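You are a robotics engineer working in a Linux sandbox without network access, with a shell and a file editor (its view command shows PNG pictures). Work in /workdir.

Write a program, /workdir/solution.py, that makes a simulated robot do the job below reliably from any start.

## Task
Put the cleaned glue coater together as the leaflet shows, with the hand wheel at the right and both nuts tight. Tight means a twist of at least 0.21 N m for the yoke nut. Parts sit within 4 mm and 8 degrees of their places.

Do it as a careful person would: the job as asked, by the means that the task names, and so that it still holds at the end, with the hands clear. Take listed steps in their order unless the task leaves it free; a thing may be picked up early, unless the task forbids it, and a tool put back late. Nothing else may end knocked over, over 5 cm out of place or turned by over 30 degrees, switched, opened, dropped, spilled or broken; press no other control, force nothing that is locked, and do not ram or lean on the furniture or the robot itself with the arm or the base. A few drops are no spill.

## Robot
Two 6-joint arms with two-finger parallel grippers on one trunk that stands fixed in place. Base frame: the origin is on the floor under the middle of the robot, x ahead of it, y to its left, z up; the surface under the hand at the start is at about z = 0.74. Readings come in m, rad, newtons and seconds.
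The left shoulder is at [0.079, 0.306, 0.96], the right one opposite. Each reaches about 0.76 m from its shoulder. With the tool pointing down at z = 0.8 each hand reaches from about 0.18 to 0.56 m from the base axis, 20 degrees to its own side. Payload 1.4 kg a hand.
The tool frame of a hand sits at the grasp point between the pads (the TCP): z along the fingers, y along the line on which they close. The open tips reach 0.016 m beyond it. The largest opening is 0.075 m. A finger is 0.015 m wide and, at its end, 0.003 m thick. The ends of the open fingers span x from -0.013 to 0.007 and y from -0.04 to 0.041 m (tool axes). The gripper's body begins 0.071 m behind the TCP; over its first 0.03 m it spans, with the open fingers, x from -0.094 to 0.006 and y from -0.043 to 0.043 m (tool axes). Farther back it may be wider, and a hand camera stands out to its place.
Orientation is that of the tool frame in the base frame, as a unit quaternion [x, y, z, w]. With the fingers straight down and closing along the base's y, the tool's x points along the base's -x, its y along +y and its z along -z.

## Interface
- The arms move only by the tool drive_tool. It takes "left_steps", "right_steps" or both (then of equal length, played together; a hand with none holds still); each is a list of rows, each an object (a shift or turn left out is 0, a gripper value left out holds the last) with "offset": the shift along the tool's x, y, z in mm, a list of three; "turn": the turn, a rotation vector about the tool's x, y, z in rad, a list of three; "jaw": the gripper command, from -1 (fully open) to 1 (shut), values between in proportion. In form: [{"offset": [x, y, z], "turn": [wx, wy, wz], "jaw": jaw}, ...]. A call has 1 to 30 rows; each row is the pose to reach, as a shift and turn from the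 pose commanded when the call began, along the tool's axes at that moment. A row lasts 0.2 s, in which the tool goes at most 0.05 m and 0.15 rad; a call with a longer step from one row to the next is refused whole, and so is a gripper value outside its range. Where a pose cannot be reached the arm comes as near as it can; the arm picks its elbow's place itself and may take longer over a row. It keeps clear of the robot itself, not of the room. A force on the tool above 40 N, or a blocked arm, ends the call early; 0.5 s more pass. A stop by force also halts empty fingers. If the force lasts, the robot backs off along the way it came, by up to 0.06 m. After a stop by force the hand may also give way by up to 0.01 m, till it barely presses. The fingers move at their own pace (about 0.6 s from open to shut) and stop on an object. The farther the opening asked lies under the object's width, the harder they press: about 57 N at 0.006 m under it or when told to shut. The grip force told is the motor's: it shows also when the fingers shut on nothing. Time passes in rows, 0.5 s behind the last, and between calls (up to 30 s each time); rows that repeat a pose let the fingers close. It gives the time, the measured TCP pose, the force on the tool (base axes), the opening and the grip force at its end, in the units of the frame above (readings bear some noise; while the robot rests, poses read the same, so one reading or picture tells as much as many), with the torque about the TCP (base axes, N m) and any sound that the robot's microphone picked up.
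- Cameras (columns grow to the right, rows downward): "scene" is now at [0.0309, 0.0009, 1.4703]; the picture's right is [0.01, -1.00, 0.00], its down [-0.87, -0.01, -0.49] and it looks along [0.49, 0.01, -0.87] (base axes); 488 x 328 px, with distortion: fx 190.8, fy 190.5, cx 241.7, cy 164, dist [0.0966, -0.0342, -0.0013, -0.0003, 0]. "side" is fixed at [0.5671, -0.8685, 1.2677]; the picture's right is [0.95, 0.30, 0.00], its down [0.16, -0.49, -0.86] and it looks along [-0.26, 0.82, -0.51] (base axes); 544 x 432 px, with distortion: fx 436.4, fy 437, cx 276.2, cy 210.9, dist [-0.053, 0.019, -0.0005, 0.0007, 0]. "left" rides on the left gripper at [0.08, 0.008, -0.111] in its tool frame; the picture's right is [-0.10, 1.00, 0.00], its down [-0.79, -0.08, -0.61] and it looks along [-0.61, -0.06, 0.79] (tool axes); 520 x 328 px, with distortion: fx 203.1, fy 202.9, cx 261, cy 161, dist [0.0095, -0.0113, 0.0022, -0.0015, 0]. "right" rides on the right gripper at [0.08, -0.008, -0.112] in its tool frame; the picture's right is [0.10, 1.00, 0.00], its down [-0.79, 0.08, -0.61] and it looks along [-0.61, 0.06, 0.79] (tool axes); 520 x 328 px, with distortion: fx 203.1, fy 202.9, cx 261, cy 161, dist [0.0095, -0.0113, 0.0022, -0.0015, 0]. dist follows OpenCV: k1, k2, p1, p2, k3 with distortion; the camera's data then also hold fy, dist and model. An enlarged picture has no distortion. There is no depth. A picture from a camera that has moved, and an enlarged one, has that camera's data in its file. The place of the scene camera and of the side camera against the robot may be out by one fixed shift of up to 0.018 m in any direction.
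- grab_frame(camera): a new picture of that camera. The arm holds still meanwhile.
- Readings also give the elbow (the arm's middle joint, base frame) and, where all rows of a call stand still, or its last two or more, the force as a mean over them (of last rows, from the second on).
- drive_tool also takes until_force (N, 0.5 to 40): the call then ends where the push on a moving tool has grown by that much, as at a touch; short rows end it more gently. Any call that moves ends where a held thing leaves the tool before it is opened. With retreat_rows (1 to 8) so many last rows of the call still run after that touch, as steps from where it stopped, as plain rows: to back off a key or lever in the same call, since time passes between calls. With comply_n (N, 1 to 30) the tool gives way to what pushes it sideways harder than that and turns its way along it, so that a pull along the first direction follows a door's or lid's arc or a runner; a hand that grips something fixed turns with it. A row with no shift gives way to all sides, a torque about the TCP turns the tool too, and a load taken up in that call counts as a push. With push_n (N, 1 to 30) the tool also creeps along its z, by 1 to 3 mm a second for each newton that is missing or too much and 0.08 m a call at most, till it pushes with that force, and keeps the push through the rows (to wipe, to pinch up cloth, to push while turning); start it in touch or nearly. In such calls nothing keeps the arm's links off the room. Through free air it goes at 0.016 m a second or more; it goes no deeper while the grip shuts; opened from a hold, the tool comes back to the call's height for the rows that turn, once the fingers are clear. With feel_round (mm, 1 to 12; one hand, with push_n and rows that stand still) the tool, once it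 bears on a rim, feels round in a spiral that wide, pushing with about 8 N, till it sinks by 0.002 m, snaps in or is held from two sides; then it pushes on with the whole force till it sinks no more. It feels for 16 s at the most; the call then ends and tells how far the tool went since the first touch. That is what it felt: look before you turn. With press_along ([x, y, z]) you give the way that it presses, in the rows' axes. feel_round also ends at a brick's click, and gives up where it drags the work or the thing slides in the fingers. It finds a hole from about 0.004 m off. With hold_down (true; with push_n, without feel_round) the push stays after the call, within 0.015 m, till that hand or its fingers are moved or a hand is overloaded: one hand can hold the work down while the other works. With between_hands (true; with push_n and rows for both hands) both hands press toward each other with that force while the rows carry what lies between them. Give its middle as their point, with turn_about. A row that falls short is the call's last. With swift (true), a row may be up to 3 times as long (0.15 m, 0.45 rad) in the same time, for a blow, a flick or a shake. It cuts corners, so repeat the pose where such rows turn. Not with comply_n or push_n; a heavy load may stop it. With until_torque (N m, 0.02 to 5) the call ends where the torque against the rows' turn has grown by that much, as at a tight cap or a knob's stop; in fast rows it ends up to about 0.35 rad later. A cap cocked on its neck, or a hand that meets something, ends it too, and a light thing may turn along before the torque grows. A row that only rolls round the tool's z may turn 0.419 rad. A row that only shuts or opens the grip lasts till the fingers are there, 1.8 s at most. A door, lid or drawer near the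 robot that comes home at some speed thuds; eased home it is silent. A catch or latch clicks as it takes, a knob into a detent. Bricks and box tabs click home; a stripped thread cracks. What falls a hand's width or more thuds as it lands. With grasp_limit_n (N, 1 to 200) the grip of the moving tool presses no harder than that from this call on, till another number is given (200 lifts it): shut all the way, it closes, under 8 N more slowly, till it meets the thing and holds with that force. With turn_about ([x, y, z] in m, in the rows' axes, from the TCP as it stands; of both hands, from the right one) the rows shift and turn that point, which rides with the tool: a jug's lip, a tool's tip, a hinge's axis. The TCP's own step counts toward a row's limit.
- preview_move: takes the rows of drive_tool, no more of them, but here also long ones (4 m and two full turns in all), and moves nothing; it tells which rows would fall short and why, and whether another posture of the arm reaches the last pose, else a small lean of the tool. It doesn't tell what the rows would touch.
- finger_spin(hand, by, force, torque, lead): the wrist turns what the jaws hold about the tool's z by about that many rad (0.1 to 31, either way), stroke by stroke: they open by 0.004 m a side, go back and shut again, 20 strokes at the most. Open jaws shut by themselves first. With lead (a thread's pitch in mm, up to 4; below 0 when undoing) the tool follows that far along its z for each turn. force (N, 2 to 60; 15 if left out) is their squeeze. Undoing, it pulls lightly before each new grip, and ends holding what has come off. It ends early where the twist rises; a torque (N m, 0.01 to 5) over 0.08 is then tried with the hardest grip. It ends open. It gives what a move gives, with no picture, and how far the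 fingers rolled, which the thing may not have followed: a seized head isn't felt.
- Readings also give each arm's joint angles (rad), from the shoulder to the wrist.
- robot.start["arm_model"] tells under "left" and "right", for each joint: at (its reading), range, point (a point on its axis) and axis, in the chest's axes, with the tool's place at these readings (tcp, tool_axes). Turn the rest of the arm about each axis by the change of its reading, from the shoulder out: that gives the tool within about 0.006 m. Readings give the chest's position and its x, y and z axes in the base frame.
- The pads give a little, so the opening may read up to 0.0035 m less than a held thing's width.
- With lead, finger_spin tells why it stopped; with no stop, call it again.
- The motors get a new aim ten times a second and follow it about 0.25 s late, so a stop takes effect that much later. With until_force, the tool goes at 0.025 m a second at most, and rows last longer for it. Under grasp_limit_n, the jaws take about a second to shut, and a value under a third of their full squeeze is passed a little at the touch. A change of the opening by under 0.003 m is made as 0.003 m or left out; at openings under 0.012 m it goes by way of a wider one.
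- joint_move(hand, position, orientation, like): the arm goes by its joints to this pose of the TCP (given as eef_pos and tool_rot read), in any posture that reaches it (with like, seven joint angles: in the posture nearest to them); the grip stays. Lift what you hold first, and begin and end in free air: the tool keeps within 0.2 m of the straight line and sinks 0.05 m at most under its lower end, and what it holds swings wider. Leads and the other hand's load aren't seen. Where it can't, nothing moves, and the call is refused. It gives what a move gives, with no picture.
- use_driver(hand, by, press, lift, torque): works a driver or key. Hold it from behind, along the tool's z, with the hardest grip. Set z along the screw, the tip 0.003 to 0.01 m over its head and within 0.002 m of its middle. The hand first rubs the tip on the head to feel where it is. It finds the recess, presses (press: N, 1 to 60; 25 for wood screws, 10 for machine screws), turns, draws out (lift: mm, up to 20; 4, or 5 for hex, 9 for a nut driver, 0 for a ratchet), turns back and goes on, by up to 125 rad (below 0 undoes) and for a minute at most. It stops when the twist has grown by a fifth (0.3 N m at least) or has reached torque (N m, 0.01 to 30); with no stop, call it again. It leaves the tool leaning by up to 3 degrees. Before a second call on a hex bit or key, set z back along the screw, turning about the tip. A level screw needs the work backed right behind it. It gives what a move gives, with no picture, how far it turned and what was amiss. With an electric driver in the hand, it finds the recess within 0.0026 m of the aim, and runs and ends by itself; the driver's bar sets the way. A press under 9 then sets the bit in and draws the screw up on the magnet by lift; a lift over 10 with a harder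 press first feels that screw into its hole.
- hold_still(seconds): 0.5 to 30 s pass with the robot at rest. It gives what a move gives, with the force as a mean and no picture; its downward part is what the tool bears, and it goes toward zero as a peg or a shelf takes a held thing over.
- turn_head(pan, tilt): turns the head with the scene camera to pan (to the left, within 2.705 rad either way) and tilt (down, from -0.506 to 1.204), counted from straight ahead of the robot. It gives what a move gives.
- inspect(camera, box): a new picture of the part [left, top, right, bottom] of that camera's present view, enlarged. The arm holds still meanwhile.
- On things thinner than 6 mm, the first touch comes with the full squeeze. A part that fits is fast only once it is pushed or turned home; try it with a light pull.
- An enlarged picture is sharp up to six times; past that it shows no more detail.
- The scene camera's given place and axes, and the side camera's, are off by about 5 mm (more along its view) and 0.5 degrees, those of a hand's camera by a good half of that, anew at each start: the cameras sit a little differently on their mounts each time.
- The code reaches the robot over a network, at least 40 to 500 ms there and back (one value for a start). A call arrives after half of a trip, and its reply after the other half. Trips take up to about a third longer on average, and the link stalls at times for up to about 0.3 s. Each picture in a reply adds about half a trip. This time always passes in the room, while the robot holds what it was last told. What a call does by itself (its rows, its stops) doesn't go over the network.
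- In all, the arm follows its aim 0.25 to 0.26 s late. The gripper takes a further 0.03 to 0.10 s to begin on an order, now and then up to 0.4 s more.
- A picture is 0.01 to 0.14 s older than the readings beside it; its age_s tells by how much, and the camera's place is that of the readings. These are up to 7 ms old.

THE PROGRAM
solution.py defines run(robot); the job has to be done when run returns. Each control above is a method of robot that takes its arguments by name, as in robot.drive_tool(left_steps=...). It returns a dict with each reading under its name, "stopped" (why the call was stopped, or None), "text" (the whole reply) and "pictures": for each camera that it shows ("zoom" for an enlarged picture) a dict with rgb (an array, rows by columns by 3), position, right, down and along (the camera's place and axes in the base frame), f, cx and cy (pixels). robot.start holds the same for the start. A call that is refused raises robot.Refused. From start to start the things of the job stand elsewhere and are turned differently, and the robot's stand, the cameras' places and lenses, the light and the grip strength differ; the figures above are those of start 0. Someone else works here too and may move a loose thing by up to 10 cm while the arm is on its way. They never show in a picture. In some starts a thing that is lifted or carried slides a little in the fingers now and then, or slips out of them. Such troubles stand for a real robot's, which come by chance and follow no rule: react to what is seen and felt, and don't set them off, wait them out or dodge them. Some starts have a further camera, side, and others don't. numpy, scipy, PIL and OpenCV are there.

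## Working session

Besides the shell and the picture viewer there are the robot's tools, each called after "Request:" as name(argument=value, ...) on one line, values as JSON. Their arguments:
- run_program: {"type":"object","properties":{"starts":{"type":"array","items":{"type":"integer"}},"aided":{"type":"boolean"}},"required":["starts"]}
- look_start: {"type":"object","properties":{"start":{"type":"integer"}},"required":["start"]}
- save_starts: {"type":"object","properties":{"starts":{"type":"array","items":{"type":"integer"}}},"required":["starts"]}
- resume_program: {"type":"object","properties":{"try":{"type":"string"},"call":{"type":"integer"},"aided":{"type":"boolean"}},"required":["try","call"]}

Start 0 reads:
clock: 0.0
left_eef_pos: [0.3037, 0.3911, 0.9711]
left_tool_rot: [-0.004, 1.0, 0.002, -0.008]
left_force: [-0.6, 0.2, -0.2]
left_moment: [0.02, 0.03, 0.0]
left_finger_gap: 0.0751
left_grasp_force: 0.1
left_joint angles: [-0.304, 0.126, 0.0, 1.731, 1.299, 1.58, -0.295]
left_elbow: [0.111, 0.3162, 1.2219]
right_eef_pos: [0.2958, -0.2611, 1.0231]
right_tool_rot: [-0.002, 1.0, 0.004, 0.0]
right_force: [-0.5, 0.5, -0.7]
right_moment: [0.03, 0.0, 0.0]
right_finger_gap: 0.0751
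right_grasp_force: 0.1
right_joint angles: [0.134, 0.051, 0.0, 1.602, 1.489, 1.562, 0.129]
right_elbow: [0.0929, -0.2959, 1.224]
chest position: [-0.0003, 0.0, 0.9599]
chest axes: [[1.0, -0.0004, 0.0], [0.0004, 1.0, 0.0], [0.0, 0.0, 1.0]]
head pan, tilt: [0.012, 1.054]
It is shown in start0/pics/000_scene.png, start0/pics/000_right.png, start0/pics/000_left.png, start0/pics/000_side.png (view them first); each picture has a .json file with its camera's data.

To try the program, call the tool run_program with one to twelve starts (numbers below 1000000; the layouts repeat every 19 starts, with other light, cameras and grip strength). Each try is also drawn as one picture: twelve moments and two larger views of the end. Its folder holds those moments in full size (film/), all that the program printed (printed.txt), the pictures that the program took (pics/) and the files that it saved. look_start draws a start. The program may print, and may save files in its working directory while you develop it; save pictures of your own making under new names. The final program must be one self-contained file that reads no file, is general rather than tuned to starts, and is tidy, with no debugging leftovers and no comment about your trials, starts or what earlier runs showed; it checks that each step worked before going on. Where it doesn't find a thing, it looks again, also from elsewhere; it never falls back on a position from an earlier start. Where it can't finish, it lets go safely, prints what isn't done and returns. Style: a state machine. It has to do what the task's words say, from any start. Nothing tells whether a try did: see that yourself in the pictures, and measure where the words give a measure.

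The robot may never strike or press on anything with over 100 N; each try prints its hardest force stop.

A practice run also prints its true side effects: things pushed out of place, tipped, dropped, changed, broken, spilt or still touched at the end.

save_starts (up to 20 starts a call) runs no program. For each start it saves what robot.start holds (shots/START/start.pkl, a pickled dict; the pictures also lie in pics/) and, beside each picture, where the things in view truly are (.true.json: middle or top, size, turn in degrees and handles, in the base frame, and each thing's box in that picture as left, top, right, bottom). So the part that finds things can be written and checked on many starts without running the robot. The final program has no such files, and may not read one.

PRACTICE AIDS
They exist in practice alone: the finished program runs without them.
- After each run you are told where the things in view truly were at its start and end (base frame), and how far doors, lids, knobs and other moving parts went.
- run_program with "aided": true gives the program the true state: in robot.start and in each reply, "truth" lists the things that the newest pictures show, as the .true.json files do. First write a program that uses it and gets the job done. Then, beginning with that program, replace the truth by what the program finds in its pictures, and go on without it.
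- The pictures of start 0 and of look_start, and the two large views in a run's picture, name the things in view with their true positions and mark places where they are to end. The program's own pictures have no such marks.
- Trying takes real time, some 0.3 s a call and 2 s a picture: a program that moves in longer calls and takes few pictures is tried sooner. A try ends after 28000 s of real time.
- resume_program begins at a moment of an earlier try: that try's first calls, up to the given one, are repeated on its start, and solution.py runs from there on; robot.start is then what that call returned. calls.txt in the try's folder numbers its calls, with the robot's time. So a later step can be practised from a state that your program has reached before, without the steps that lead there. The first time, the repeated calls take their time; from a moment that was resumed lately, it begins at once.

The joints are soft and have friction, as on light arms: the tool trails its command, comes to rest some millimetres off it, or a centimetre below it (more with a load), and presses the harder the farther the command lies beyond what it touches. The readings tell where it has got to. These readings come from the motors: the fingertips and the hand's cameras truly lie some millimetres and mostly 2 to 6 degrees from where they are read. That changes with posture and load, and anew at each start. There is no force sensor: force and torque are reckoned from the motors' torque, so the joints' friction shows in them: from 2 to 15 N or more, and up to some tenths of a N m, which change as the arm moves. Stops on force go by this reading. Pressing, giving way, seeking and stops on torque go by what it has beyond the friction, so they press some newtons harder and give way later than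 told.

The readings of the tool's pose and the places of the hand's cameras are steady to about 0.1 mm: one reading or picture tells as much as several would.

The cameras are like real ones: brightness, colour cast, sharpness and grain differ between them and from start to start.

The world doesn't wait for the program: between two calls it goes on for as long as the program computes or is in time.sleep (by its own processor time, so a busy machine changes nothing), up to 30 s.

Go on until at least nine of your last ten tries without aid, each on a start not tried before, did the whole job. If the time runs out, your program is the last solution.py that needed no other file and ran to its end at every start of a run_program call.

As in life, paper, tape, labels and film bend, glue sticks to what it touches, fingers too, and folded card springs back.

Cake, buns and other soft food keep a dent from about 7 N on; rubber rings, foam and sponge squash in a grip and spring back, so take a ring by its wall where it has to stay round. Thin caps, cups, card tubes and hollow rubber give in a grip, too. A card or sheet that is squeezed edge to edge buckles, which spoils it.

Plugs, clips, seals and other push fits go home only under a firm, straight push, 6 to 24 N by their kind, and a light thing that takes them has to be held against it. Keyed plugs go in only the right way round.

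```bash
cd /workdir; ls -laR . | head -50; for f in start0/pics/*.json; do echo $f; cat $f; echo; done; nproc; python3 -c "import cv2, scipy, numpy; print(cv2.__version__, scipy.__version__, numpy.__version__)"
```

```text
.:
total 16
drwxr-xr-x  4 agent agent 4096 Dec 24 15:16 .
drwxr-xr-x 22 root  root  4096 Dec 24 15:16 ..
drwxr-xr-x  2 agent agent 4096 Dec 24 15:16 pics
drwxr-xr-x  3 agent agent 4096 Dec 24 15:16 start0

./pics:
total 8
drwxr-xr-x 2 agent agent 4096 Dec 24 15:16 .
drwxr-xr-x 4 agent agent 4096 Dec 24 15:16 ..

./start0:
total 12
drwxr-xr-x 3 agent agent 4096 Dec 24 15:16 .
drwxr-xr-x 4 agent agent 4096 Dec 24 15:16 ..
drwxr-xr-x 2 agent agent 4096 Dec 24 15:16 pics

./start0/pics:
total 1064
drwxr-xr-x 2 agent agent   4096 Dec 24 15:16 .
drwxr-xr-x 3 agent agent   4096 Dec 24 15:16 ..
-rw-r--r-- 1 agent agent    277 Jan  1  1970 000_left.json
-rw-r--r-- 1 agent agent 265965 Jan  1  1970 000_left.png
-rw-r--r-- 1 agent agent    278 Jan  1  1970 000_right.json
-rw-r--r-- 1 agent agent 235953 Jan  1  1970 000_right.png
-rw-r--r-- 1 agent agent    278 Jan  1  1970 000_scene.json
-rw-r--r-- 1 agent agent 238239 Jan  1  1970 000_scene.png
-rw-r--r-- 1 agent agent    274 Jan  1  1970 000_side.json
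-rw-r--r-- 1 agent agent 316099 Jan  1  1970 000_side.png
start0/pics/000_left.json
{"position": [0.2259, 0.3982, 1.0839], "right": [0.0901, 0.9959, 0.0032], "down": [0.7966, -0.074, 0.5999], "along": [0.5977, -0.0515, -0.8001], "f": 203.1, "cx": 261.0, "cy": 161.0, "fy": 202.9, "dist": [0.0095, -0.0113, 0.0022, -0.0015, 0], "model": "radial", "age_s": 0.026}
start0/pics/000_right.json
{"position": [0.2168, -0.2717, 1.1356], "right": [-0.1003, 0.9949, 0.0092], "down": [0.7872, 0.0737, 0.6123], "along": [0.6086, 0.0687, -0.7905], "f": 203.1, "cx": 261.0, "cy": 161.0, "fy": 202.9, "dist": [0.0095, -0.0113, 0.0022, -0.0015, 0], "model": "radial", "age_s": 0.048}
start0/pics/000_scene.json
{"position": [0.0309, 0.0009, 1.4703], "right": [0.0114, -0.9999, 0.0], "down": [-0.8693, -0.0099, -0.4942], "along": [0.4941, 0.0056, -0.8694], "f": 190.8, "cx": 241.7, "cy": 164.0, "fy": 190.5, "dist": [0.0966, -0.0342, -0.0013, -0.0003, 0], "model": "radial", "age_s": 0.043}
start0/pics/000_side.json
{"position": [0.5671, -0.8685, 1.2677], "right": [0.9526, 0.3044, 0.0], "down": [0.1566, -0.4901, -0.8575], "along": [-0.261, 0.8168, -0.5145], "f": 436.4, "cx": 276.2, "cy": 210.9, "fy": 437.0, "dist": [-0.053, 0.019, -0.0005, 0.0007, 0], "model": "radial", "age_s": 0.051}
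2
4.12.0 1.16.1 2.3.5
```

View /workdir/start0/pics/000_scene.png

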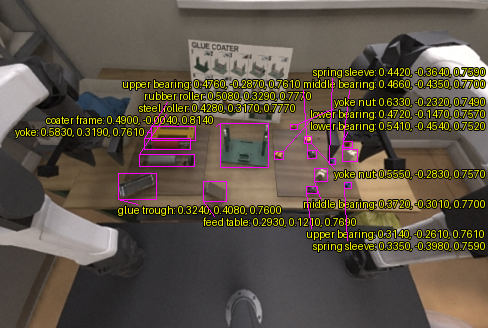

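View /workdir/start0/pics/000_right.png

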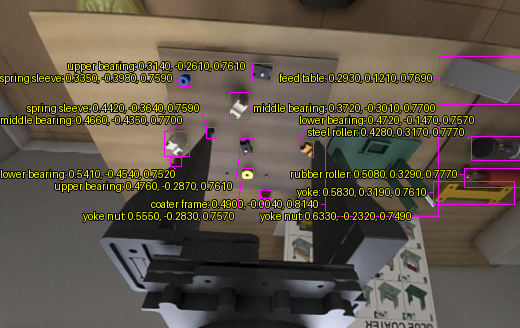

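View /workdir/start0/pics/000_left.png

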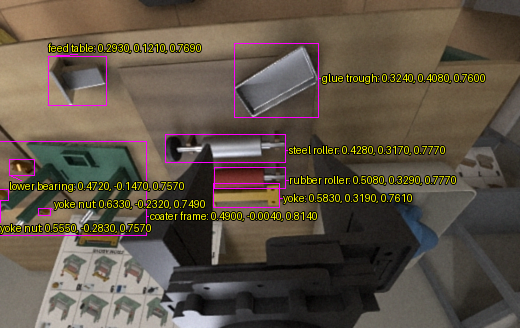

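View /workdir/start0/pics/000_side.png

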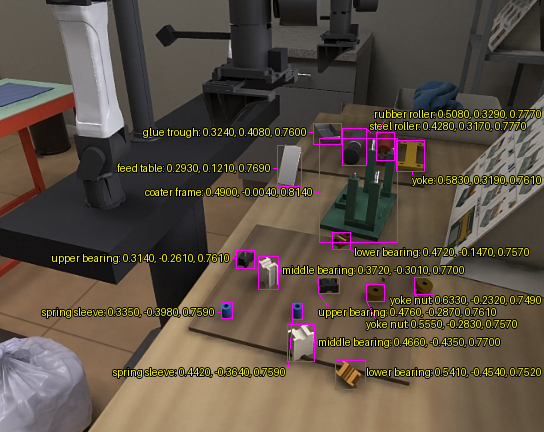

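```bash
cd /workdir; cat > solution.py <<'EOF'
import pickle
def run(robot):
    s = robot.start
    print(s.keys())
    for k,v in s.items():
        if k not in ('pictures',):
            print(k, v)
    print(dir(robot))
    for box in ([180,35,300,115],[185,38,245,80],[235,38,295,80],[185,70,245,112],[235,70,295,112],[215,115,280,170],[110,115,200,205],[270,115,365,200],[195,170,240,210]):
        r = robot.inspect(camera='scene', box=box)
        print(r['text'])
        print({k:(v if k!='rgb' else v.shape) for k,v in r['pictures']['zoom'].items()})
    for box in ([315,130,405,245],[310,115,430,185],[230,240,330,320],[280,300,380,400],[355,265,445,315]):
        r = robot.inspect(camera='side', box=box)
EOF
```

```text
(no output)
```

Request:
run_program(starts=[0], aided=true)

```text
start 0: the program ran to its end; ended at 2 s after 14 calls; force stops 0; side effects: none; picture: runs/001_start0/film.png
truly, at the start (base frame, m): coater frame middle [0.49, -0.004, 0.814], turned -97.0 degrees; glue trough middle [0.324, 0.408, 0.76], turned -63.0 degrees; feed table middle [0.293, 0.121, 0.769], turned 88.0 degrees; steel roller middle [0.428, 0.317, 0.777], turned -90.0 degrees; rubber roller middle [0.508, 0.329, 0.777], turned -90.0 degrees; yoke middle [0.583, 0.319, 0.761], turned -90.0 degrees; lower bearing middle [0.541, -0.454, 0.752], turned -121.0 degrees; middle bearing middle [0.372, -0.301, 0.77], turned -124.0 degrees; upper bearing middle [0.314, -0.261, 0.761], turned 171.0 degrees; spring sleeve middle [0.335, -0.398, 0.759], turned -100.0 degrees; lower bearing middle [0.472, -0.147, 0.757], turned 149.0 degrees; middle bearing middle [0.466, -0.435, 0.77], turned -47.0 degrees; upper bearing middle [0.476, -0.287, 0.761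], turned -69.0 degrees; spring sleeve middle [0.442, -0.364, 0.759], turned -99.0 degrees; yoke nut middle [0.633, -0.232, 0.749], turned 88.0 degrees; yoke nut middle [0.555, -0.283, 0.757], turned -125.0 degrees
truly, at the end (base frame, m): coater frame middle [0.49, -0.004, 0.814], turned -97.0 degrees; glue trough middle [0.324, 0.408, 0.76], turned -63.0 degrees; feed table middle [0.293, 0.121, 0.769], turned 88.0 degrees; steel roller middle [0.428, 0.317, 0.777], turned -90.0 degrees; rubber roller middle [0.508, 0.329, 0.777], turned -90.0 degrees; yoke middle [0.583, 0.319, 0.761], turned -90.0 degrees; lower bearing middle [0.541, -0.454, 0.752], turned -121.0 degrees; middle bearing middle [0.372, -0.301, 0.77], turned -124.0 degrees; upper bearing middle [0.314, -0.261, 0.761], turned 171.0 degrees; spring sleeve middle [0.335, -0.398, 0.759], turned -100.0 degrees; lower bearing middle [0.472, -0.147, 0.757], turned 149.0 degrees; middle bearing middle [0.466, -0.435, 0.77], turned -47.0 degrees; upper bearing middle [0.476, -0.287, 0.761], turned -69.0 degrees; spring sleeve middle [0.442, -0.364, 0.759], turned -99.0 degrees; yoke nut middle [0.633, -0.232, 0.749], turned 88.0 degrees; yoke nut middle [0.555, -0.283, 0.757], turned -125.0 degrees
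 an f, cx and cy of its own
{'position': array([3.0900e-02, 9.0000e-04, 1.4703e+00]), 'right': array([ 0.0119, -0.9999,  0.    ]), 'down': array([-0.8693, -0.0103, -0.4942]), 'along': array([ 0.4941,  0.0059, -0.8694]), 'f': 1573.6, 'cx': 458.4, 'cy': 1004.2, 'age_s': 0.023, 'rgb': (327, 488, 3)}
8.26 times; it has an f, cx and cy of its own
{'position': array([3.0900e-02, 9.0000e-04, 1.4703e+00]), 'right': array([ 0.0119, -0.9999,  0.    ]), 'down': array([-0.8693, -0.0103, -0.4942]), 'along': array([ 0.4941,  0.0059, -0.8694]), 'f': 1576.7, 'cx': 55.7, 'cy': 1006.2, 'age_s': 0.033, 'rgb': (327, 488, 3)}
8.03 times; it has an f, cx and cy of its own
{'position': array([3.0900e-02, 9.0000e-04, 1.4703e+00]), 'right': array([ 0.0118, -0.9999,  0.    ]), 'down': array([-0.8693, -0.0103, -0.4942]), 'along': array([ 0.4941,  0.0059, -0.8694]), 'f': 1531.5, 'cx': 454.9, 'cy': 738.7, 'age_s': 0.044, 'rgb': (327, 488, 3)}
8.04 times; it has an f, cx and cy of its own
{'position': array([3.0900e-02, 9.0000e-04, 1.4703e+00]), 'right': array([ 0.0118, -0.9999,  0.    ]), 'down': array([-0.8693, -0.0103, -0.4942]), 'along': array([ 0.4941,  0.0059, -0.8694]), 'f': 1534.4, 'cx': 59.1, 'cy': 740.2, 'age_s': 0.044, 'rgb': (327, 488, 3)}
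5.98 times; it has an f, cx and cy of its own
{'position': array([3.0900e-02, 9.0000e-04, 1.4703e+00]), 'right': array([ 0.0118, -0.9999,  0.    ]), 'down': array([-0.8693, -0.0103, -0.4942]), 'along': array([ 0.4941,  0.0058, -0.8694]), 'f': 1140.9, 'cx': 209.6, 'cy': 291.4, 'age_s': 0.054, 'rgb': (327, 488, 3)}
3.67 times; it has an f, cx and cy of its own
{'position': array([3.0900e-02, 9.0000e-04, 1.4703e+00]), 'right': array([ 0.0118, -0.9999,  0.    ]), 'down': array([-0.8693, -0.0103, -0.4942]), 'along': array([ 0.4941,  0.0058, -0.8694]), 'f': 700.1, 'cx': 552.6, 'cy': 177.9, 'age_s': 0.041, 'rgb': (327, 488, 3)}
3.88 times; it has an f, cx and cy of its own
{'position': array([3.0900e-02, 9.0000e-04, 1.4703e+00]), 'right': array([ 0.0118, -0.9999,  0.    ]), 'down': array([-0.8693, -0.0103, -0.4942]), 'along': array([ 0.4941,  0.0058, -0.8694]), 'f': 739.5, 'cx': -42.0, 'cy': 188.3, 'age_s': 0.041, 'rgb': (327, 488, 3)}
8.22 times; it has an f, cx and cy of its own
{'position': array([3.0900e-02, 9.0000e-04, 1.4703e+00]), 'right': array([ 0.0118, -0.9999,  0.    ]), 'down': array([-0.8693, -0.0103, -0.4942]), 'along': array([ 0.4941,  0.0058, -0.8694]), 'f': 1567.5, 'cx': 441.6, 'cy': -49.5, 'age_s': 0.051, 'rgb': (327, 488, 3)}
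```

Request:
save_starts(starts=[0,1,2,3,4,5,6,7,8,9,10,11,12,13,14,15,16,17,18])

```text
shots/0: start.pkl, pics/000_scene.true.json, pics/000_right.true.json, pics/000_left.true.json, pics/000_side.true.json
shots/1: start.pkl, pics/000_scene.true.json, pics/000_right.true.json, pics/000_left.true.json, pics/000_side.true.json
shots/2: start.pkl, pics/000_scene.true.json, pics/000_right.true.json, pics/000_left.true.json, pics/000_side.true.json
shots/3: start.pkl, pics/000_scene.true.json, pics/000_right.true.json, pics/000_left.true.json, pics/000_side.true.json
shots/4: start.pkl, pics/000_scene.true.json, pics/000_right.true.json, pics/000_left.true.json, pics/000_side.true.json
shots/5: start.pkl, pics/000_scene.true.json, pics/000_right.true.json, pics/000_left.true.json, pics/000_side.true.json
shots/6: start.pkl, pics/000_scene.true.json, pics/000_right.true.json, pics/000_left.true.json, pics/000_side.true.json
shots/7: start.pkl, pics/000_scene.true.json, pics/000_right.true.json, pics/000_left.true.json, pics/000_side.true.json
shots/8: start.pkl, pics/000_scene.true.json, pics/000_right.true.json, pics/000_left.true.json, pics/000_side.true.json
shots/9: start.pkl, pics/000_scene.true.json, pics/000_right.true.json, pics/000_left.true.json, pics/000_side.true.json
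shots/10: start.pkl, pics/000_scene.true.json, pics/000_right.true.json, pics/000_left.true.json, pics/000_side.true.json
shots/11: start.pkl, pics/000_scene.true.json, pics/000_right.true.json, pics/000_left.true.json, pics/000_side.true.json
shots/12: start.pkl, pics/000_scene.true.json, pics/000_right.true.json, pics/000_left.true.json, pics/000_side.true.json
shots/13: start.pkl, pics/000_scene.true.json, pics/000_right.true.json, pics/000_left.true.json, pics/000_side.true.json
shots/14: start.pkl, pics/000_scene.true.json, pics/000_right.true.json, pics/000_left.true.json, pics/000_side.true.json
shots/15: start.pkl, pics/000_scene.true.json, pics/000_right.true.json, pics/000_left.true.json, pics/000_side.true.json
shots/16: start.pkl, pics/000_scene.true.json, pics/000_right.true.json, pics/000_left.true.json, pics/000_side.true.json
shots/17: start.pkl, pics/000_scene.true.json, pics/000_right.true.json, pics/000_left.true.json, pics/000_side.true.json
shots/18: start.pkl, pics/000_scene.true.json, pics/000_right.true.json, pics/000_left.true.json, pics/000_side.true.json
```

```bash
cd /workdir; ls -R runs | head -80; cat runs/001_start0/printed.txt | cut -c1-2500 | head -60; cat shots/0/pics/000_scene.true.json
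```

```text
runs:
001_start0

runs/001_start0:
calls.txt
film
film.png
pics
printed.txt
solution.py

runs/001_start0/film:
00_0s.png
01_0s.png
02_0s.png
03_0s.png
04_0s.png
05_0s.png
06_2s.png
07_2s.png
08_2s.png
09_2s.png
10_2s.png
11_2s.png

runs/001_start0/pics:
000_left.json
000_left.png
000_right.json
000_right.png
000_scene.json
000_scene.png
000_side.json
000_side.png
001_zoom.json
001_zoom.png
002_zoom.json
002_zoom.png
003_zoom.json
003_zoom.png
004_zoom.json
004_zoom.png
005_zoom.json
005_zoom.png
006_zoom.json
006_zoom.png
007_zoom.json
007_zoom.png
008_zoom.json
008_zoom.png
009_zoom.json
009_zoom.png
010_zoom.json
010_zoom.png
011_zoom.json
011_zoom.png
012_zoom.json
012_zoom.png
013_zoom.json
013_zoom.png
014_zoom.json
014_zoom.png
dict_keys(['stopped', 'text', 'clock', 'left_eef_pos', 'left_tool_rot', 'left_force', 'left_moment', 'left_finger_gap', 'left_grasp_force', 'left_joint angles', 'left_elbow', 'right_eef_pos', 'right_tool_rot', 'right_force', 'right_moment', 'right_finger_gap', 'right_grasp_force', 'right_joint angles', 'right_elbow', 'chest position', 'chest axes', 'head pan, tilt', 'truth', 'pictures', 'arm_model'])
stopped None
text clock: 0.0
left_eef_pos: [0.3037, 0.3911, 0.9711]
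left_tool_rot: [-0.004, 1.0, 0.002, -0.008]
left_force: [-0.6, 0.2, -0.2]
left_moment: [0.02, 0.03, 0.0]
left_finger_gap: 0.0751
left_grasp_force: 0.1
left_joint angles: [-0.304, 0.126, 0.0, 1.731, 1.299, 1.58, -0.295]
left_elbow: [0.111, 0.3162, 1.2219]
right_eef_pos: [0.2958, -0.2611, 1.0231]
right_tool_rot: [-0.002, 1.0, 0.004, 0.0]
right_force: [-0.5, 0.5, -0.7]
right_moment: [0.03, 0.0, 0.0]
right_finger_gap: 0.0751
right_grasp_force: 0.1
right_joint angles: [0.134, 0.051, 0.0, 1.602, 1.489, 1.562, 0.129]
right_elbow: [0.0929, -0.2959, 1.224]
chest position: [-0.0003, 0.0, 0.9599]
chest axes: [[1.0, -0.0004, 0.0], [0.0004, 1.0, 0.0], [0.0, 0.0, 1.0]]
head pan, tilt: [0.012, 1.054]
clock 0.0
left_eef_pos [0.3037, 0.3911, 0.9711]
left_tool_rot [-0.004, 1.0, 0.002, -0.008]
left_force [-0.6, 0.2, -0.2]
left_moment [0.02, 0.03, 0.0]
left_finger_gap 0.0751
left_grasp_force 0.1
left_joint angles [-0.304, 0.126, 0.0, 1.731, 1.299, 1.58, -0.295]
left_elbow [0.111, 0.3162, 1.2219]
right_eef_pos [0.2958, -0.2611, 1.0231]
right_tool_rot [-0.002, 1.0, 0.004, 0.0]
right_force [-0.5, 0.5, -0.7]
right_moment [0.03, 0.0, 0.0]
right_finger_gap 0.0751
right_grasp_force 0.1
right_joint angles [0.134, 0.051, 0.0, 1.602, 1.489, 1.562, 0.129]
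right_elbow [0.0929, -0.2959, 1.224]
chest position [-0.0003, 0.0, 0.9599]
chest axes [[1.0, -0.0004, 0.0], [0.0004, 1.0, 0.0], [0.0, 0.0, 1.0]]
head pan, tilt [0.012, 1.054]
truth [{'name': 'coater frame', 'centre': [0.49, -0.004, 0.814], 'size': [0.2, 0.125, 0.148], 'yaw': -97.0, 'tilt': 0, 'foot_top_z': [0.74, 0.888]}, {'name': 'glue trough', 'centre': [0.324, 0.408, 0.76], 'size': [0.117, 0.056, 0.022], 'yaw': -63.0, 'tilt': 0, 'foot_top_z': [0.749, 0.771]}, {'name': 'feed table', 'centre': [0.293, 0.121, 0.769], 'size': [0.1, 0.044, 0.049], 'yaw': 88.0, 'tilt': 55, 'foot_top_z': [0.714, 0.824]}, {'name': 'steel roller', 'centre': [0.428, 0.317, 0.777], 'size': [0.21, 0.048, 0.048], 'yaw': -90.0, 'tilt': 9, 'foot_top_z': [0.75, 0.804]}, {'name': 'rubber roller', 'centre': [0.508, 0.329, 0.777], 'size': [0.188, 0.04, 0.04], 'yaw': -90.0, 'tilt': 9, 'foot_top_z': [0.754, 0.8]}, {'name': 'yoke', 'centre': [0.583, 0.319, 0.761], 'size': [0.182, 0.068, 0.008], 'yaw': -90.0, 'tilt': 0, 'foot_top_z': [0.757, 0.765]}, {'name': 'lower bearing', 'centre': [0.541, -0.454, 0.752], 'size': [0.02, 0.032, 0.016], 'yaw': -121.0, 'tilt': 35, 'foot_top_z': [0.74, 0.764]}, {'name': 'middle bearing', 'centre': [0.372, -0.301, 0.77], 'size': [0.02, 0.032, 0.042], 'yaw': -124.0, 'tilt': 0, 'foot_top_z': [0.749, 0.791]}, {'name': 'upper bearing', 'centre': [0.314, -0.261, 0.761], 'size': [0.02, 0.032, 0.025], 'yaw': 171.0, 'tilt': 0, 'foot_top_z': [0.749, 0.774]}, {'name': 'spring sleeve', 'centre': [0.335, -0.398, 0.759], 'size': [0.016, 0.016, 0.02], 'yaw': -100.0, 'tilt': 0, 'foot_top_z': [0.749, 0.769]}, {'name': 'lower bearing', 'centre': [0.472, -0.147, 0.757], 'size': [0.02, 0.032, 0.016], 'yaw': 149.0, 'tilt': 0, 'foot_top_z': [0.749, 0.765]}, {'name': 'middle bearing', 'centre': [0.466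, -0.435, 0.77], 'size': [0.02, 0.032, 0.042], 'yaw': -47.0, 'tilt': 0, 'foot_top_z': [0.749, 0.791]}, {'name': 'upper bearing', 'centre': [0.476, -0.287, 0.761], 'size': [0.02, 0.032, 0.025], 'yaw': -69.0, 'tilt': 0, 'foot_top_z': [0.749, 0.774]}, {'name': 'spring sleeve', 'centre': [0.442, -0.364, 0.759], 'size': [0.016, 0.016, 0.02], 'yaw': -99.0, 'tilt': 0, 'foot_top_z': [0.749, 0.769]}, {'name': 'yoke nut', 'centre': [0.633, -0.232, 0.749], 'size': [0.03, 0.03, 0.016], 'yaw': 88.0, 'tilt': 9, 'foot_top_z': [0.739, 0.76]}, {'name': 'yoke nut', 'centre': [0.555, -0.283, 0.757], 'size': [0.03, 0.03, 0.016], 'yaw': -125.0, 'tilt': 0, 'foot_top_z': [0.749, 0.765]}]
arm_model {'left': {'at': [-0.30386, 0.12566, 0.0, 1.73102, 1.29783, 1.57987, -0.29514], 'range': [[-2.58309, 3.01942], [-1.53589, 2.05949], [0.0, 0.0], [0.03491, 3.05433], [-1.53589, 1.53589], [0.03491, 3.10669], [-2.05949, 2.05949]], 'point': [[0.06, 0.3, -0.0409], [0.0791, 0.306, 0.0], [0.0791, 0.306, 0.0], [0.1107, 0.3159, 0.2619], [0.3511, 0.3913, 0.2504], [0.3879, 0.4028, 0.1759], [0.3496, 0.3912, 0.1411]], 'axis': [[0.0, 0.0, -1.0], [-0.2992, 0.9542, 0.0], [0.0, 0.0, 0.0], [-0.2992, 0.9542, 0.0], [-0.2992, 0.9542, 0.0], [0.9541, 0.2992, -0.013], [0.0152, -0.0048, 0.9999]], 'slides': [False, False, False, False, False, False, False], 'tcp': [0.3037, 0.3914, 0.0108], 'tool_axes': [[-0.9999, -0.0087, 0.0151], [-0.0087, 1.0, 0.0049], [-0.0152, 0.0048, -0.9999]]}, 'right': {'at': [0.13422, 0.05079, 0.0, 1.60204, 1.48842, 1.56137, 0.13003], 'range': [[-2.58309, 3.01942], [-1.53589, 2.05949], [0.0, 0.0], [0.03491, 3.05433], [-1.53589, 1.53589], [0.03491, 3.10669], [-2.05949, 2.05949]], 'point': [[0.06, -0.3, -0.0409], [0.0798, -0.2973, 0.0], [0.0798, -0.2973, 0.0], [0.0931, -0.2955, 0.2637], [0.34, -0.2622, 0.3034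], [0.3791, -0.2569, 0.2294], [0.34, -0.2619, 0.1941]], 'axis': [[0.0, 0.0, 1.0], [-0.1338, 0.991, 0.0], [0.0, 0.0, 0.0], [-0.1338, 0.991, 0.0], [-0.1338, 0.991, 0.0], [-0.991, -0.1338, -0.0004], [-0.0009, 0.0094, -1.0]], 'slides': [False, False, False, False, False, False, False], 'tcp': [0.2958, -0.2608, 0.0631], 'tool_axes': [[-1.0, -0.0041, 0.0008], [-0.0041, 0.9999, 0.0094], [-0.0009, 0.0094, -1.0]]}}
['Refused', '__class__', '__delattr__', '__dict__', '__dir__', '__doc__', '__eq__', '__firstlineno__', '__format__', '__ge__', '__getattr__', '__getattribute__', '__getstate__', '__gt__', '__hash__', '__init__', '__init_subclass__', '__le__', '__lt__', '__module__', '__ne__', '__new__', '__reduce__', '__reduce_ex__', '__repr__', '__setattr__', '__sizeof__', '__static_attributes__', '__str__', '__subclasshook__', '__weakref__', '_answer', '_n', 'start']
4.13 times; it has an f, cx and cy of its own
{'position': array([3.0900e-02, 9.0000e-04, 1.4703e+00]), 'right': array([ 0.0118, -0.9999,  0.    ]), 'down': array([-0.8693, -0.0103, -0.4942]), 'along': array([ 0.4941,  0.0058, -0.8694]), 'f': 787.9, 'cx': 250.5, 'cy': 520.4, 'age_s': 0.046, 'rgb': (327, 488, 3)}
8.25 times; it has an f, cx and cy of its own
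{'position': array([3.0900e-02, 9.0000e-04, 1.4703e+00]), 'right': array([ 0.0119, -0.9999,  0.    ]), 'down': array([-0.8693, -0.0103, -0.4942]), 'along': array([ 0.4941,  0.0059, -0.8694]), 'f': 1573.6, 'cx': 458.4, 'cy': 1004.2, 'age_s': 0.023, 'rgb': (327, 488, 3)}
8.26 times; it has an f, cx and cy of its own
{'position': array([3.0900e-02, 9.0000e-04, 1.4703e+00]), 'right': array([ 0.0119, -0.9999,  0.    ]), 'down': array([-0.8693, -0.0103, -0.4942]), 'along': array([ 0.4941,  0.0059, -0.8694]), 'f': 1576.7, 'cx': 55.7, 'cy': 1006.2, 'age_s': 0.033, 'rgb': (327, 488, 3)}
8.03 times; it has an f, cx and cy of its own
{'position': array([3.0900e-02, 9.0000e-04, 1.4703e+00]), 'right': array([ 0.0118, -0.9999,  0.    ]), 'down': array([-0.8693, -0.0103, -0.4942]), 'along': array([ 0.4941,  0.0059, -0.8694]), 'f': 1531.5, 'cx': 454.9, 'cy': 738.7, 'age_s': 0.044, 'rgb': (327, 488, 3)}
8.04 times; it has an f, cx and cy of its own
{'position': array([3.0900e-02, 9.0000e-04, 1.4703e+00]), 'right': array([ 0.0118, -0.9999,  0.    ]), 'down': array([-0.8693, -0.0103, -0.4942]), 'along': array([ 0.4941,  0.0059, -0.8694]), 'f': 1534.4, 'cx': 59.1, 'cy': 740.2, 'age_s': 0.044, 'rgb': (327, 488, 3)}
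5.98 times; it has an f, cx and cy of its own
{'position': array([3.0900e-02, 9.0000e-04, 1.4703e+00]), 'right': array([ 0.0118, -0.9999,  0.    ]), 'down': array([-0.8693, -0.0103, -0.4942]), 'along': array([ 0.4941,  0.0058, -0.8694]), 'f': 1140.9, 'cx': 209.6, 'cy': 291.4, 'age_s': 0.054, 'rgb': (327, 488, 3)}
3.67 times; it has an f, cx and cy of its own
{'position': array([3.0900e-02, 9.0000e-04, 1.4703e+00]), 'right': array([ 0.0118, -0.9999,  0.    ]), 'down': array([-0.8693, -0.0103, -0.4942]), 'along': array([ 0.4941,  0.0058, -0.8694]), 'f': 700.1, 'cx': 552.6, 'cy': 177.9, 'age_s': 0.041, 'rgb': (327, 488, 3)}
3.88 times; it has an f, cx and cy of its own
{"time_s": 0.0, "things": [{"name": "coater frame", "centre": [0.49, -0.004, 0.814], "size": [0.2, 0.125, 0.148], "yaw": -97.0, "tilt": 0, "foot_top_z": [0.74, 0.888], "box": [220, 123, 268, 167]}, {"name": "glue trough", "centre": [0.324, 0.408, 0.76], "size": [0.117, 0.056, 0.022], "yaw": -63.0, "tilt": 0, "foot_top_z": [0.749, 0.771], "box": [118, 173, 156, 199]}, {"name": "feed table", "centre": [0.293, 0.121, 0.769], "size": [0.1, 0.044, 0.049], "yaw": 88.0, "tilt": 55, "foot_top_z": [0.714, 0.824], "box": [203, 181, 226, 201]}, {"name": "steel roller", "centre": [0.428, 0.317, 0.777], "size": [0.21, 0.048, 0.048], "yaw": -90.0, "tilt": 9, "foot_top_z": [0.75, 0.804], "box": [139, 154, 194, 166]}, {"name": "rubber roller", "centre": [0.508, 0.329, 0.777], "size": [0.188, 0.04, 0.04], "yaw": -90.0, "tilt": 9, "foot_top_z": [0.754, 0.8], "box": [144, 138, 190, 149]}, {"name": "yoke", "centre": [0.583, 0.319, 0.761], "size": [0.182, 0.068, 0.008], "yaw": -90.0, "tilt": 0, "foot_top_z": [0.757, 0.765], "box": [151, 126, 195, 140]}, {"name": "lower bearing", "centre": [0.541, -0.454, 0.752], "size": [0.02, 0.032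, 0.016], "yaw": -121.0, "tilt": 35, "foot_top_z": [0.74, 0.764], "box": [343, 141, 352, 147]}, {"name": "middle bearing", "centre": [0.372, -0.301, 0.77], "size": [0.02, 0.032, 0.042], "yaw": -124.0, "tilt": 0, "foot_top_z": [0.749, 0.791], "box": [314, 168, 327, 181]}, {"name": "upper bearing", "centre": [0.314, -0.261, 0.761], "size": [0.02, 0.032, 0.025], "yaw": 171.0, "tilt": 0, "foot_top_z": [0.749, 0.774], "box": [306, 186, 317, 193]}, {"name": "spring sleeve", "centre": [0.335, -0.398, 0.759], "size": [0.016, 0.016, 0.02], "yaw": -100.0, "tilt": 0, "foot_top_z": [0.749, 0.769], "box": [344, 182, 351, 188]}, {"name": "lower bearing", "centre": [0.472, -0.147, 0.757], "size": [0.02, 0.032, 0.016], "yaw": 149.0, "tilt": 0, "foot_top_z": [0.749, 0.765], "box": [274, 151, 283, 159]}, {"name": "middle bearing", "centre": [0.466, -0.435, 0.77], "size": [0.02, 0.032, 0.042], "yaw": -47.0, "tilt": 0, "foot_top_z": [0.749, 0.791], "box": [342, 149, 357, 161]}, {"name": "upper bearing", "centre": [0.476, -0.287, 0.761], "size": [0.02, 0.032, 0.025], "yaw": -69.0, "tilt": 0, "foot_top_z": [0.749, 0.774], "box": [307, 150, 316, 158]}, {"name": "spring sleeve", "centre": [0.442, -0.364, 0.759], "size": [0.016, 0.016, 0.02], "yaw": -99.0, "tilt": 0, "foot_top_z": [0.749, 0.769], "box": [329, 158, 335, 164]}, {"name": "yoke nut", "centre": [0.633, -0.232, 0.749], "size": [0.03, 0.03, 0.016], "yaw": 88.0, "tilt": 9, "foot_top_z": [0.739, 0.76], "box": [290, 124, 297, 129]}, {"name": "yoke nut", "centre": [0.555, -0.283, 0.757], "size": [0.03, 0.03, 0.016], "yaw": -125.0, "tilt": 0, "foot_top_z": [0.749, 0.765], "box": [304, 136, 311, 143]}]}
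```

View /workdir/runs/001_start0/film.png

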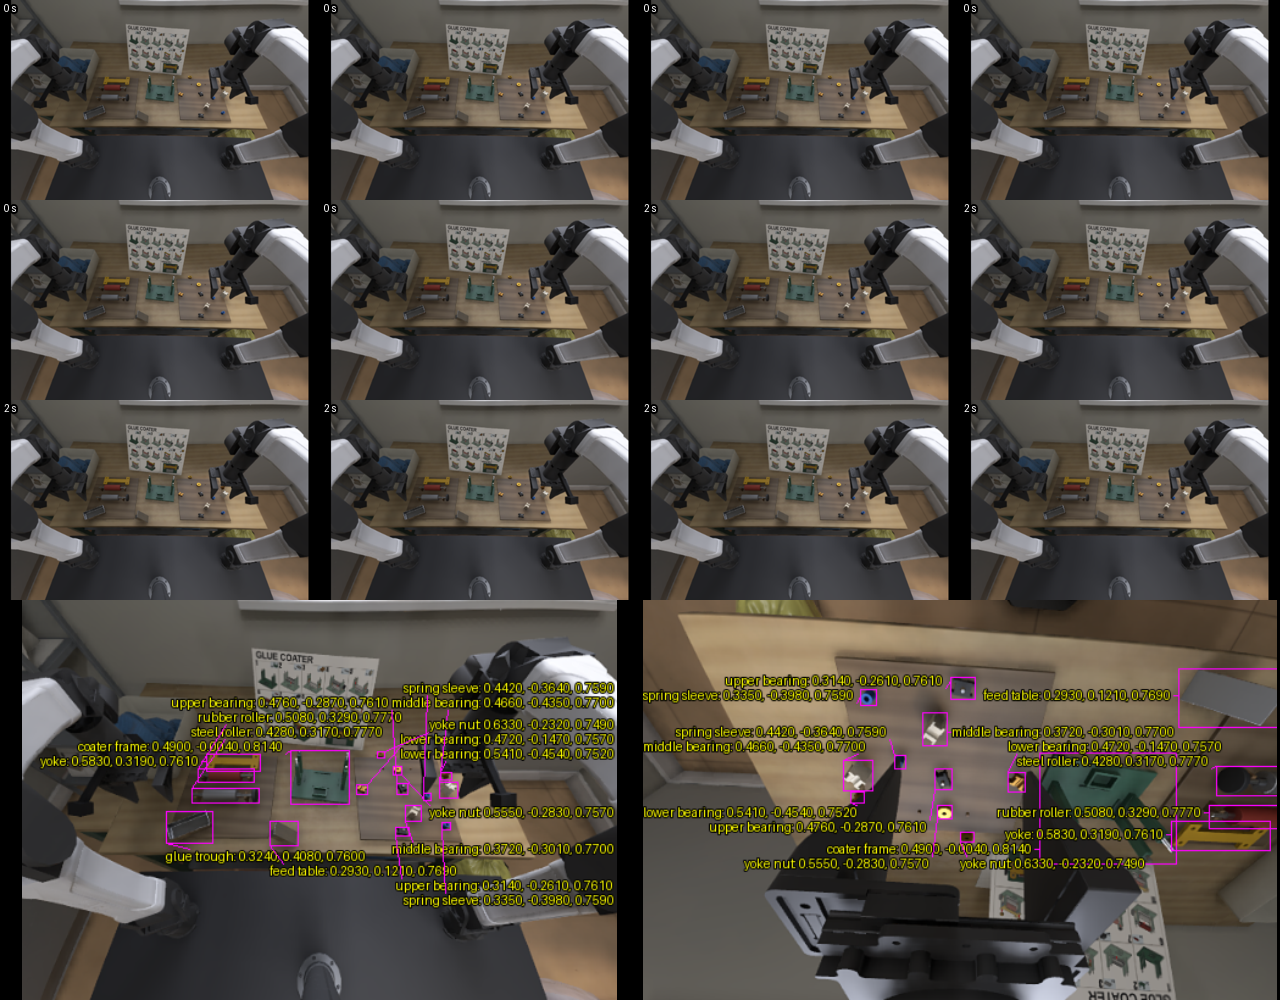

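```bash
cd /workdir; mkdir -p v; cat > mont.py <<'EOF'
import sys, cv2, numpy as np
def mont(files, out, cols=2, scale=1.0):
    ims=[cv2.imread(f) if isinstance(f,str) else f for f in files]
    ims=[cv2.resize(i,None,fx=scale,fy=scale,interpolation=cv2.INTER_CUBIC if scale>1 else cv2.INTER_AREA) for i in ims]
    h=max(i.shape[0] for i in ims); w=max(i.shape[1] for i in ims)
    rows=(len(ims)+cols-1)//cols
    M=np.zeros((rows*h,cols*w,3),np.uint8)
    for k,i in enumerate(ims):
        r,c=divmod(k,cols); M[r*h:r*h+i.shape[0],c*w:c*w+i.shape[1]]=i
    cv2.imwrite(out,M)
if __name__=='__main__':
    mont(sys.argv[4:],sys.argv[1],int(sys.argv[2]),float(sys.argv[3]))
EOF
P=runs/001_start0/pics; python3 mont.py v/a.png 2 1.6 $P/00[2345]_zoom.png; python3 mont.py v/b.png 2 1.5 $P/00[6789]_zoom.png; python3 mont.py v/c.png 3 1.0 $P/01[01234]_zoom.png
```

```text
(no output)
```

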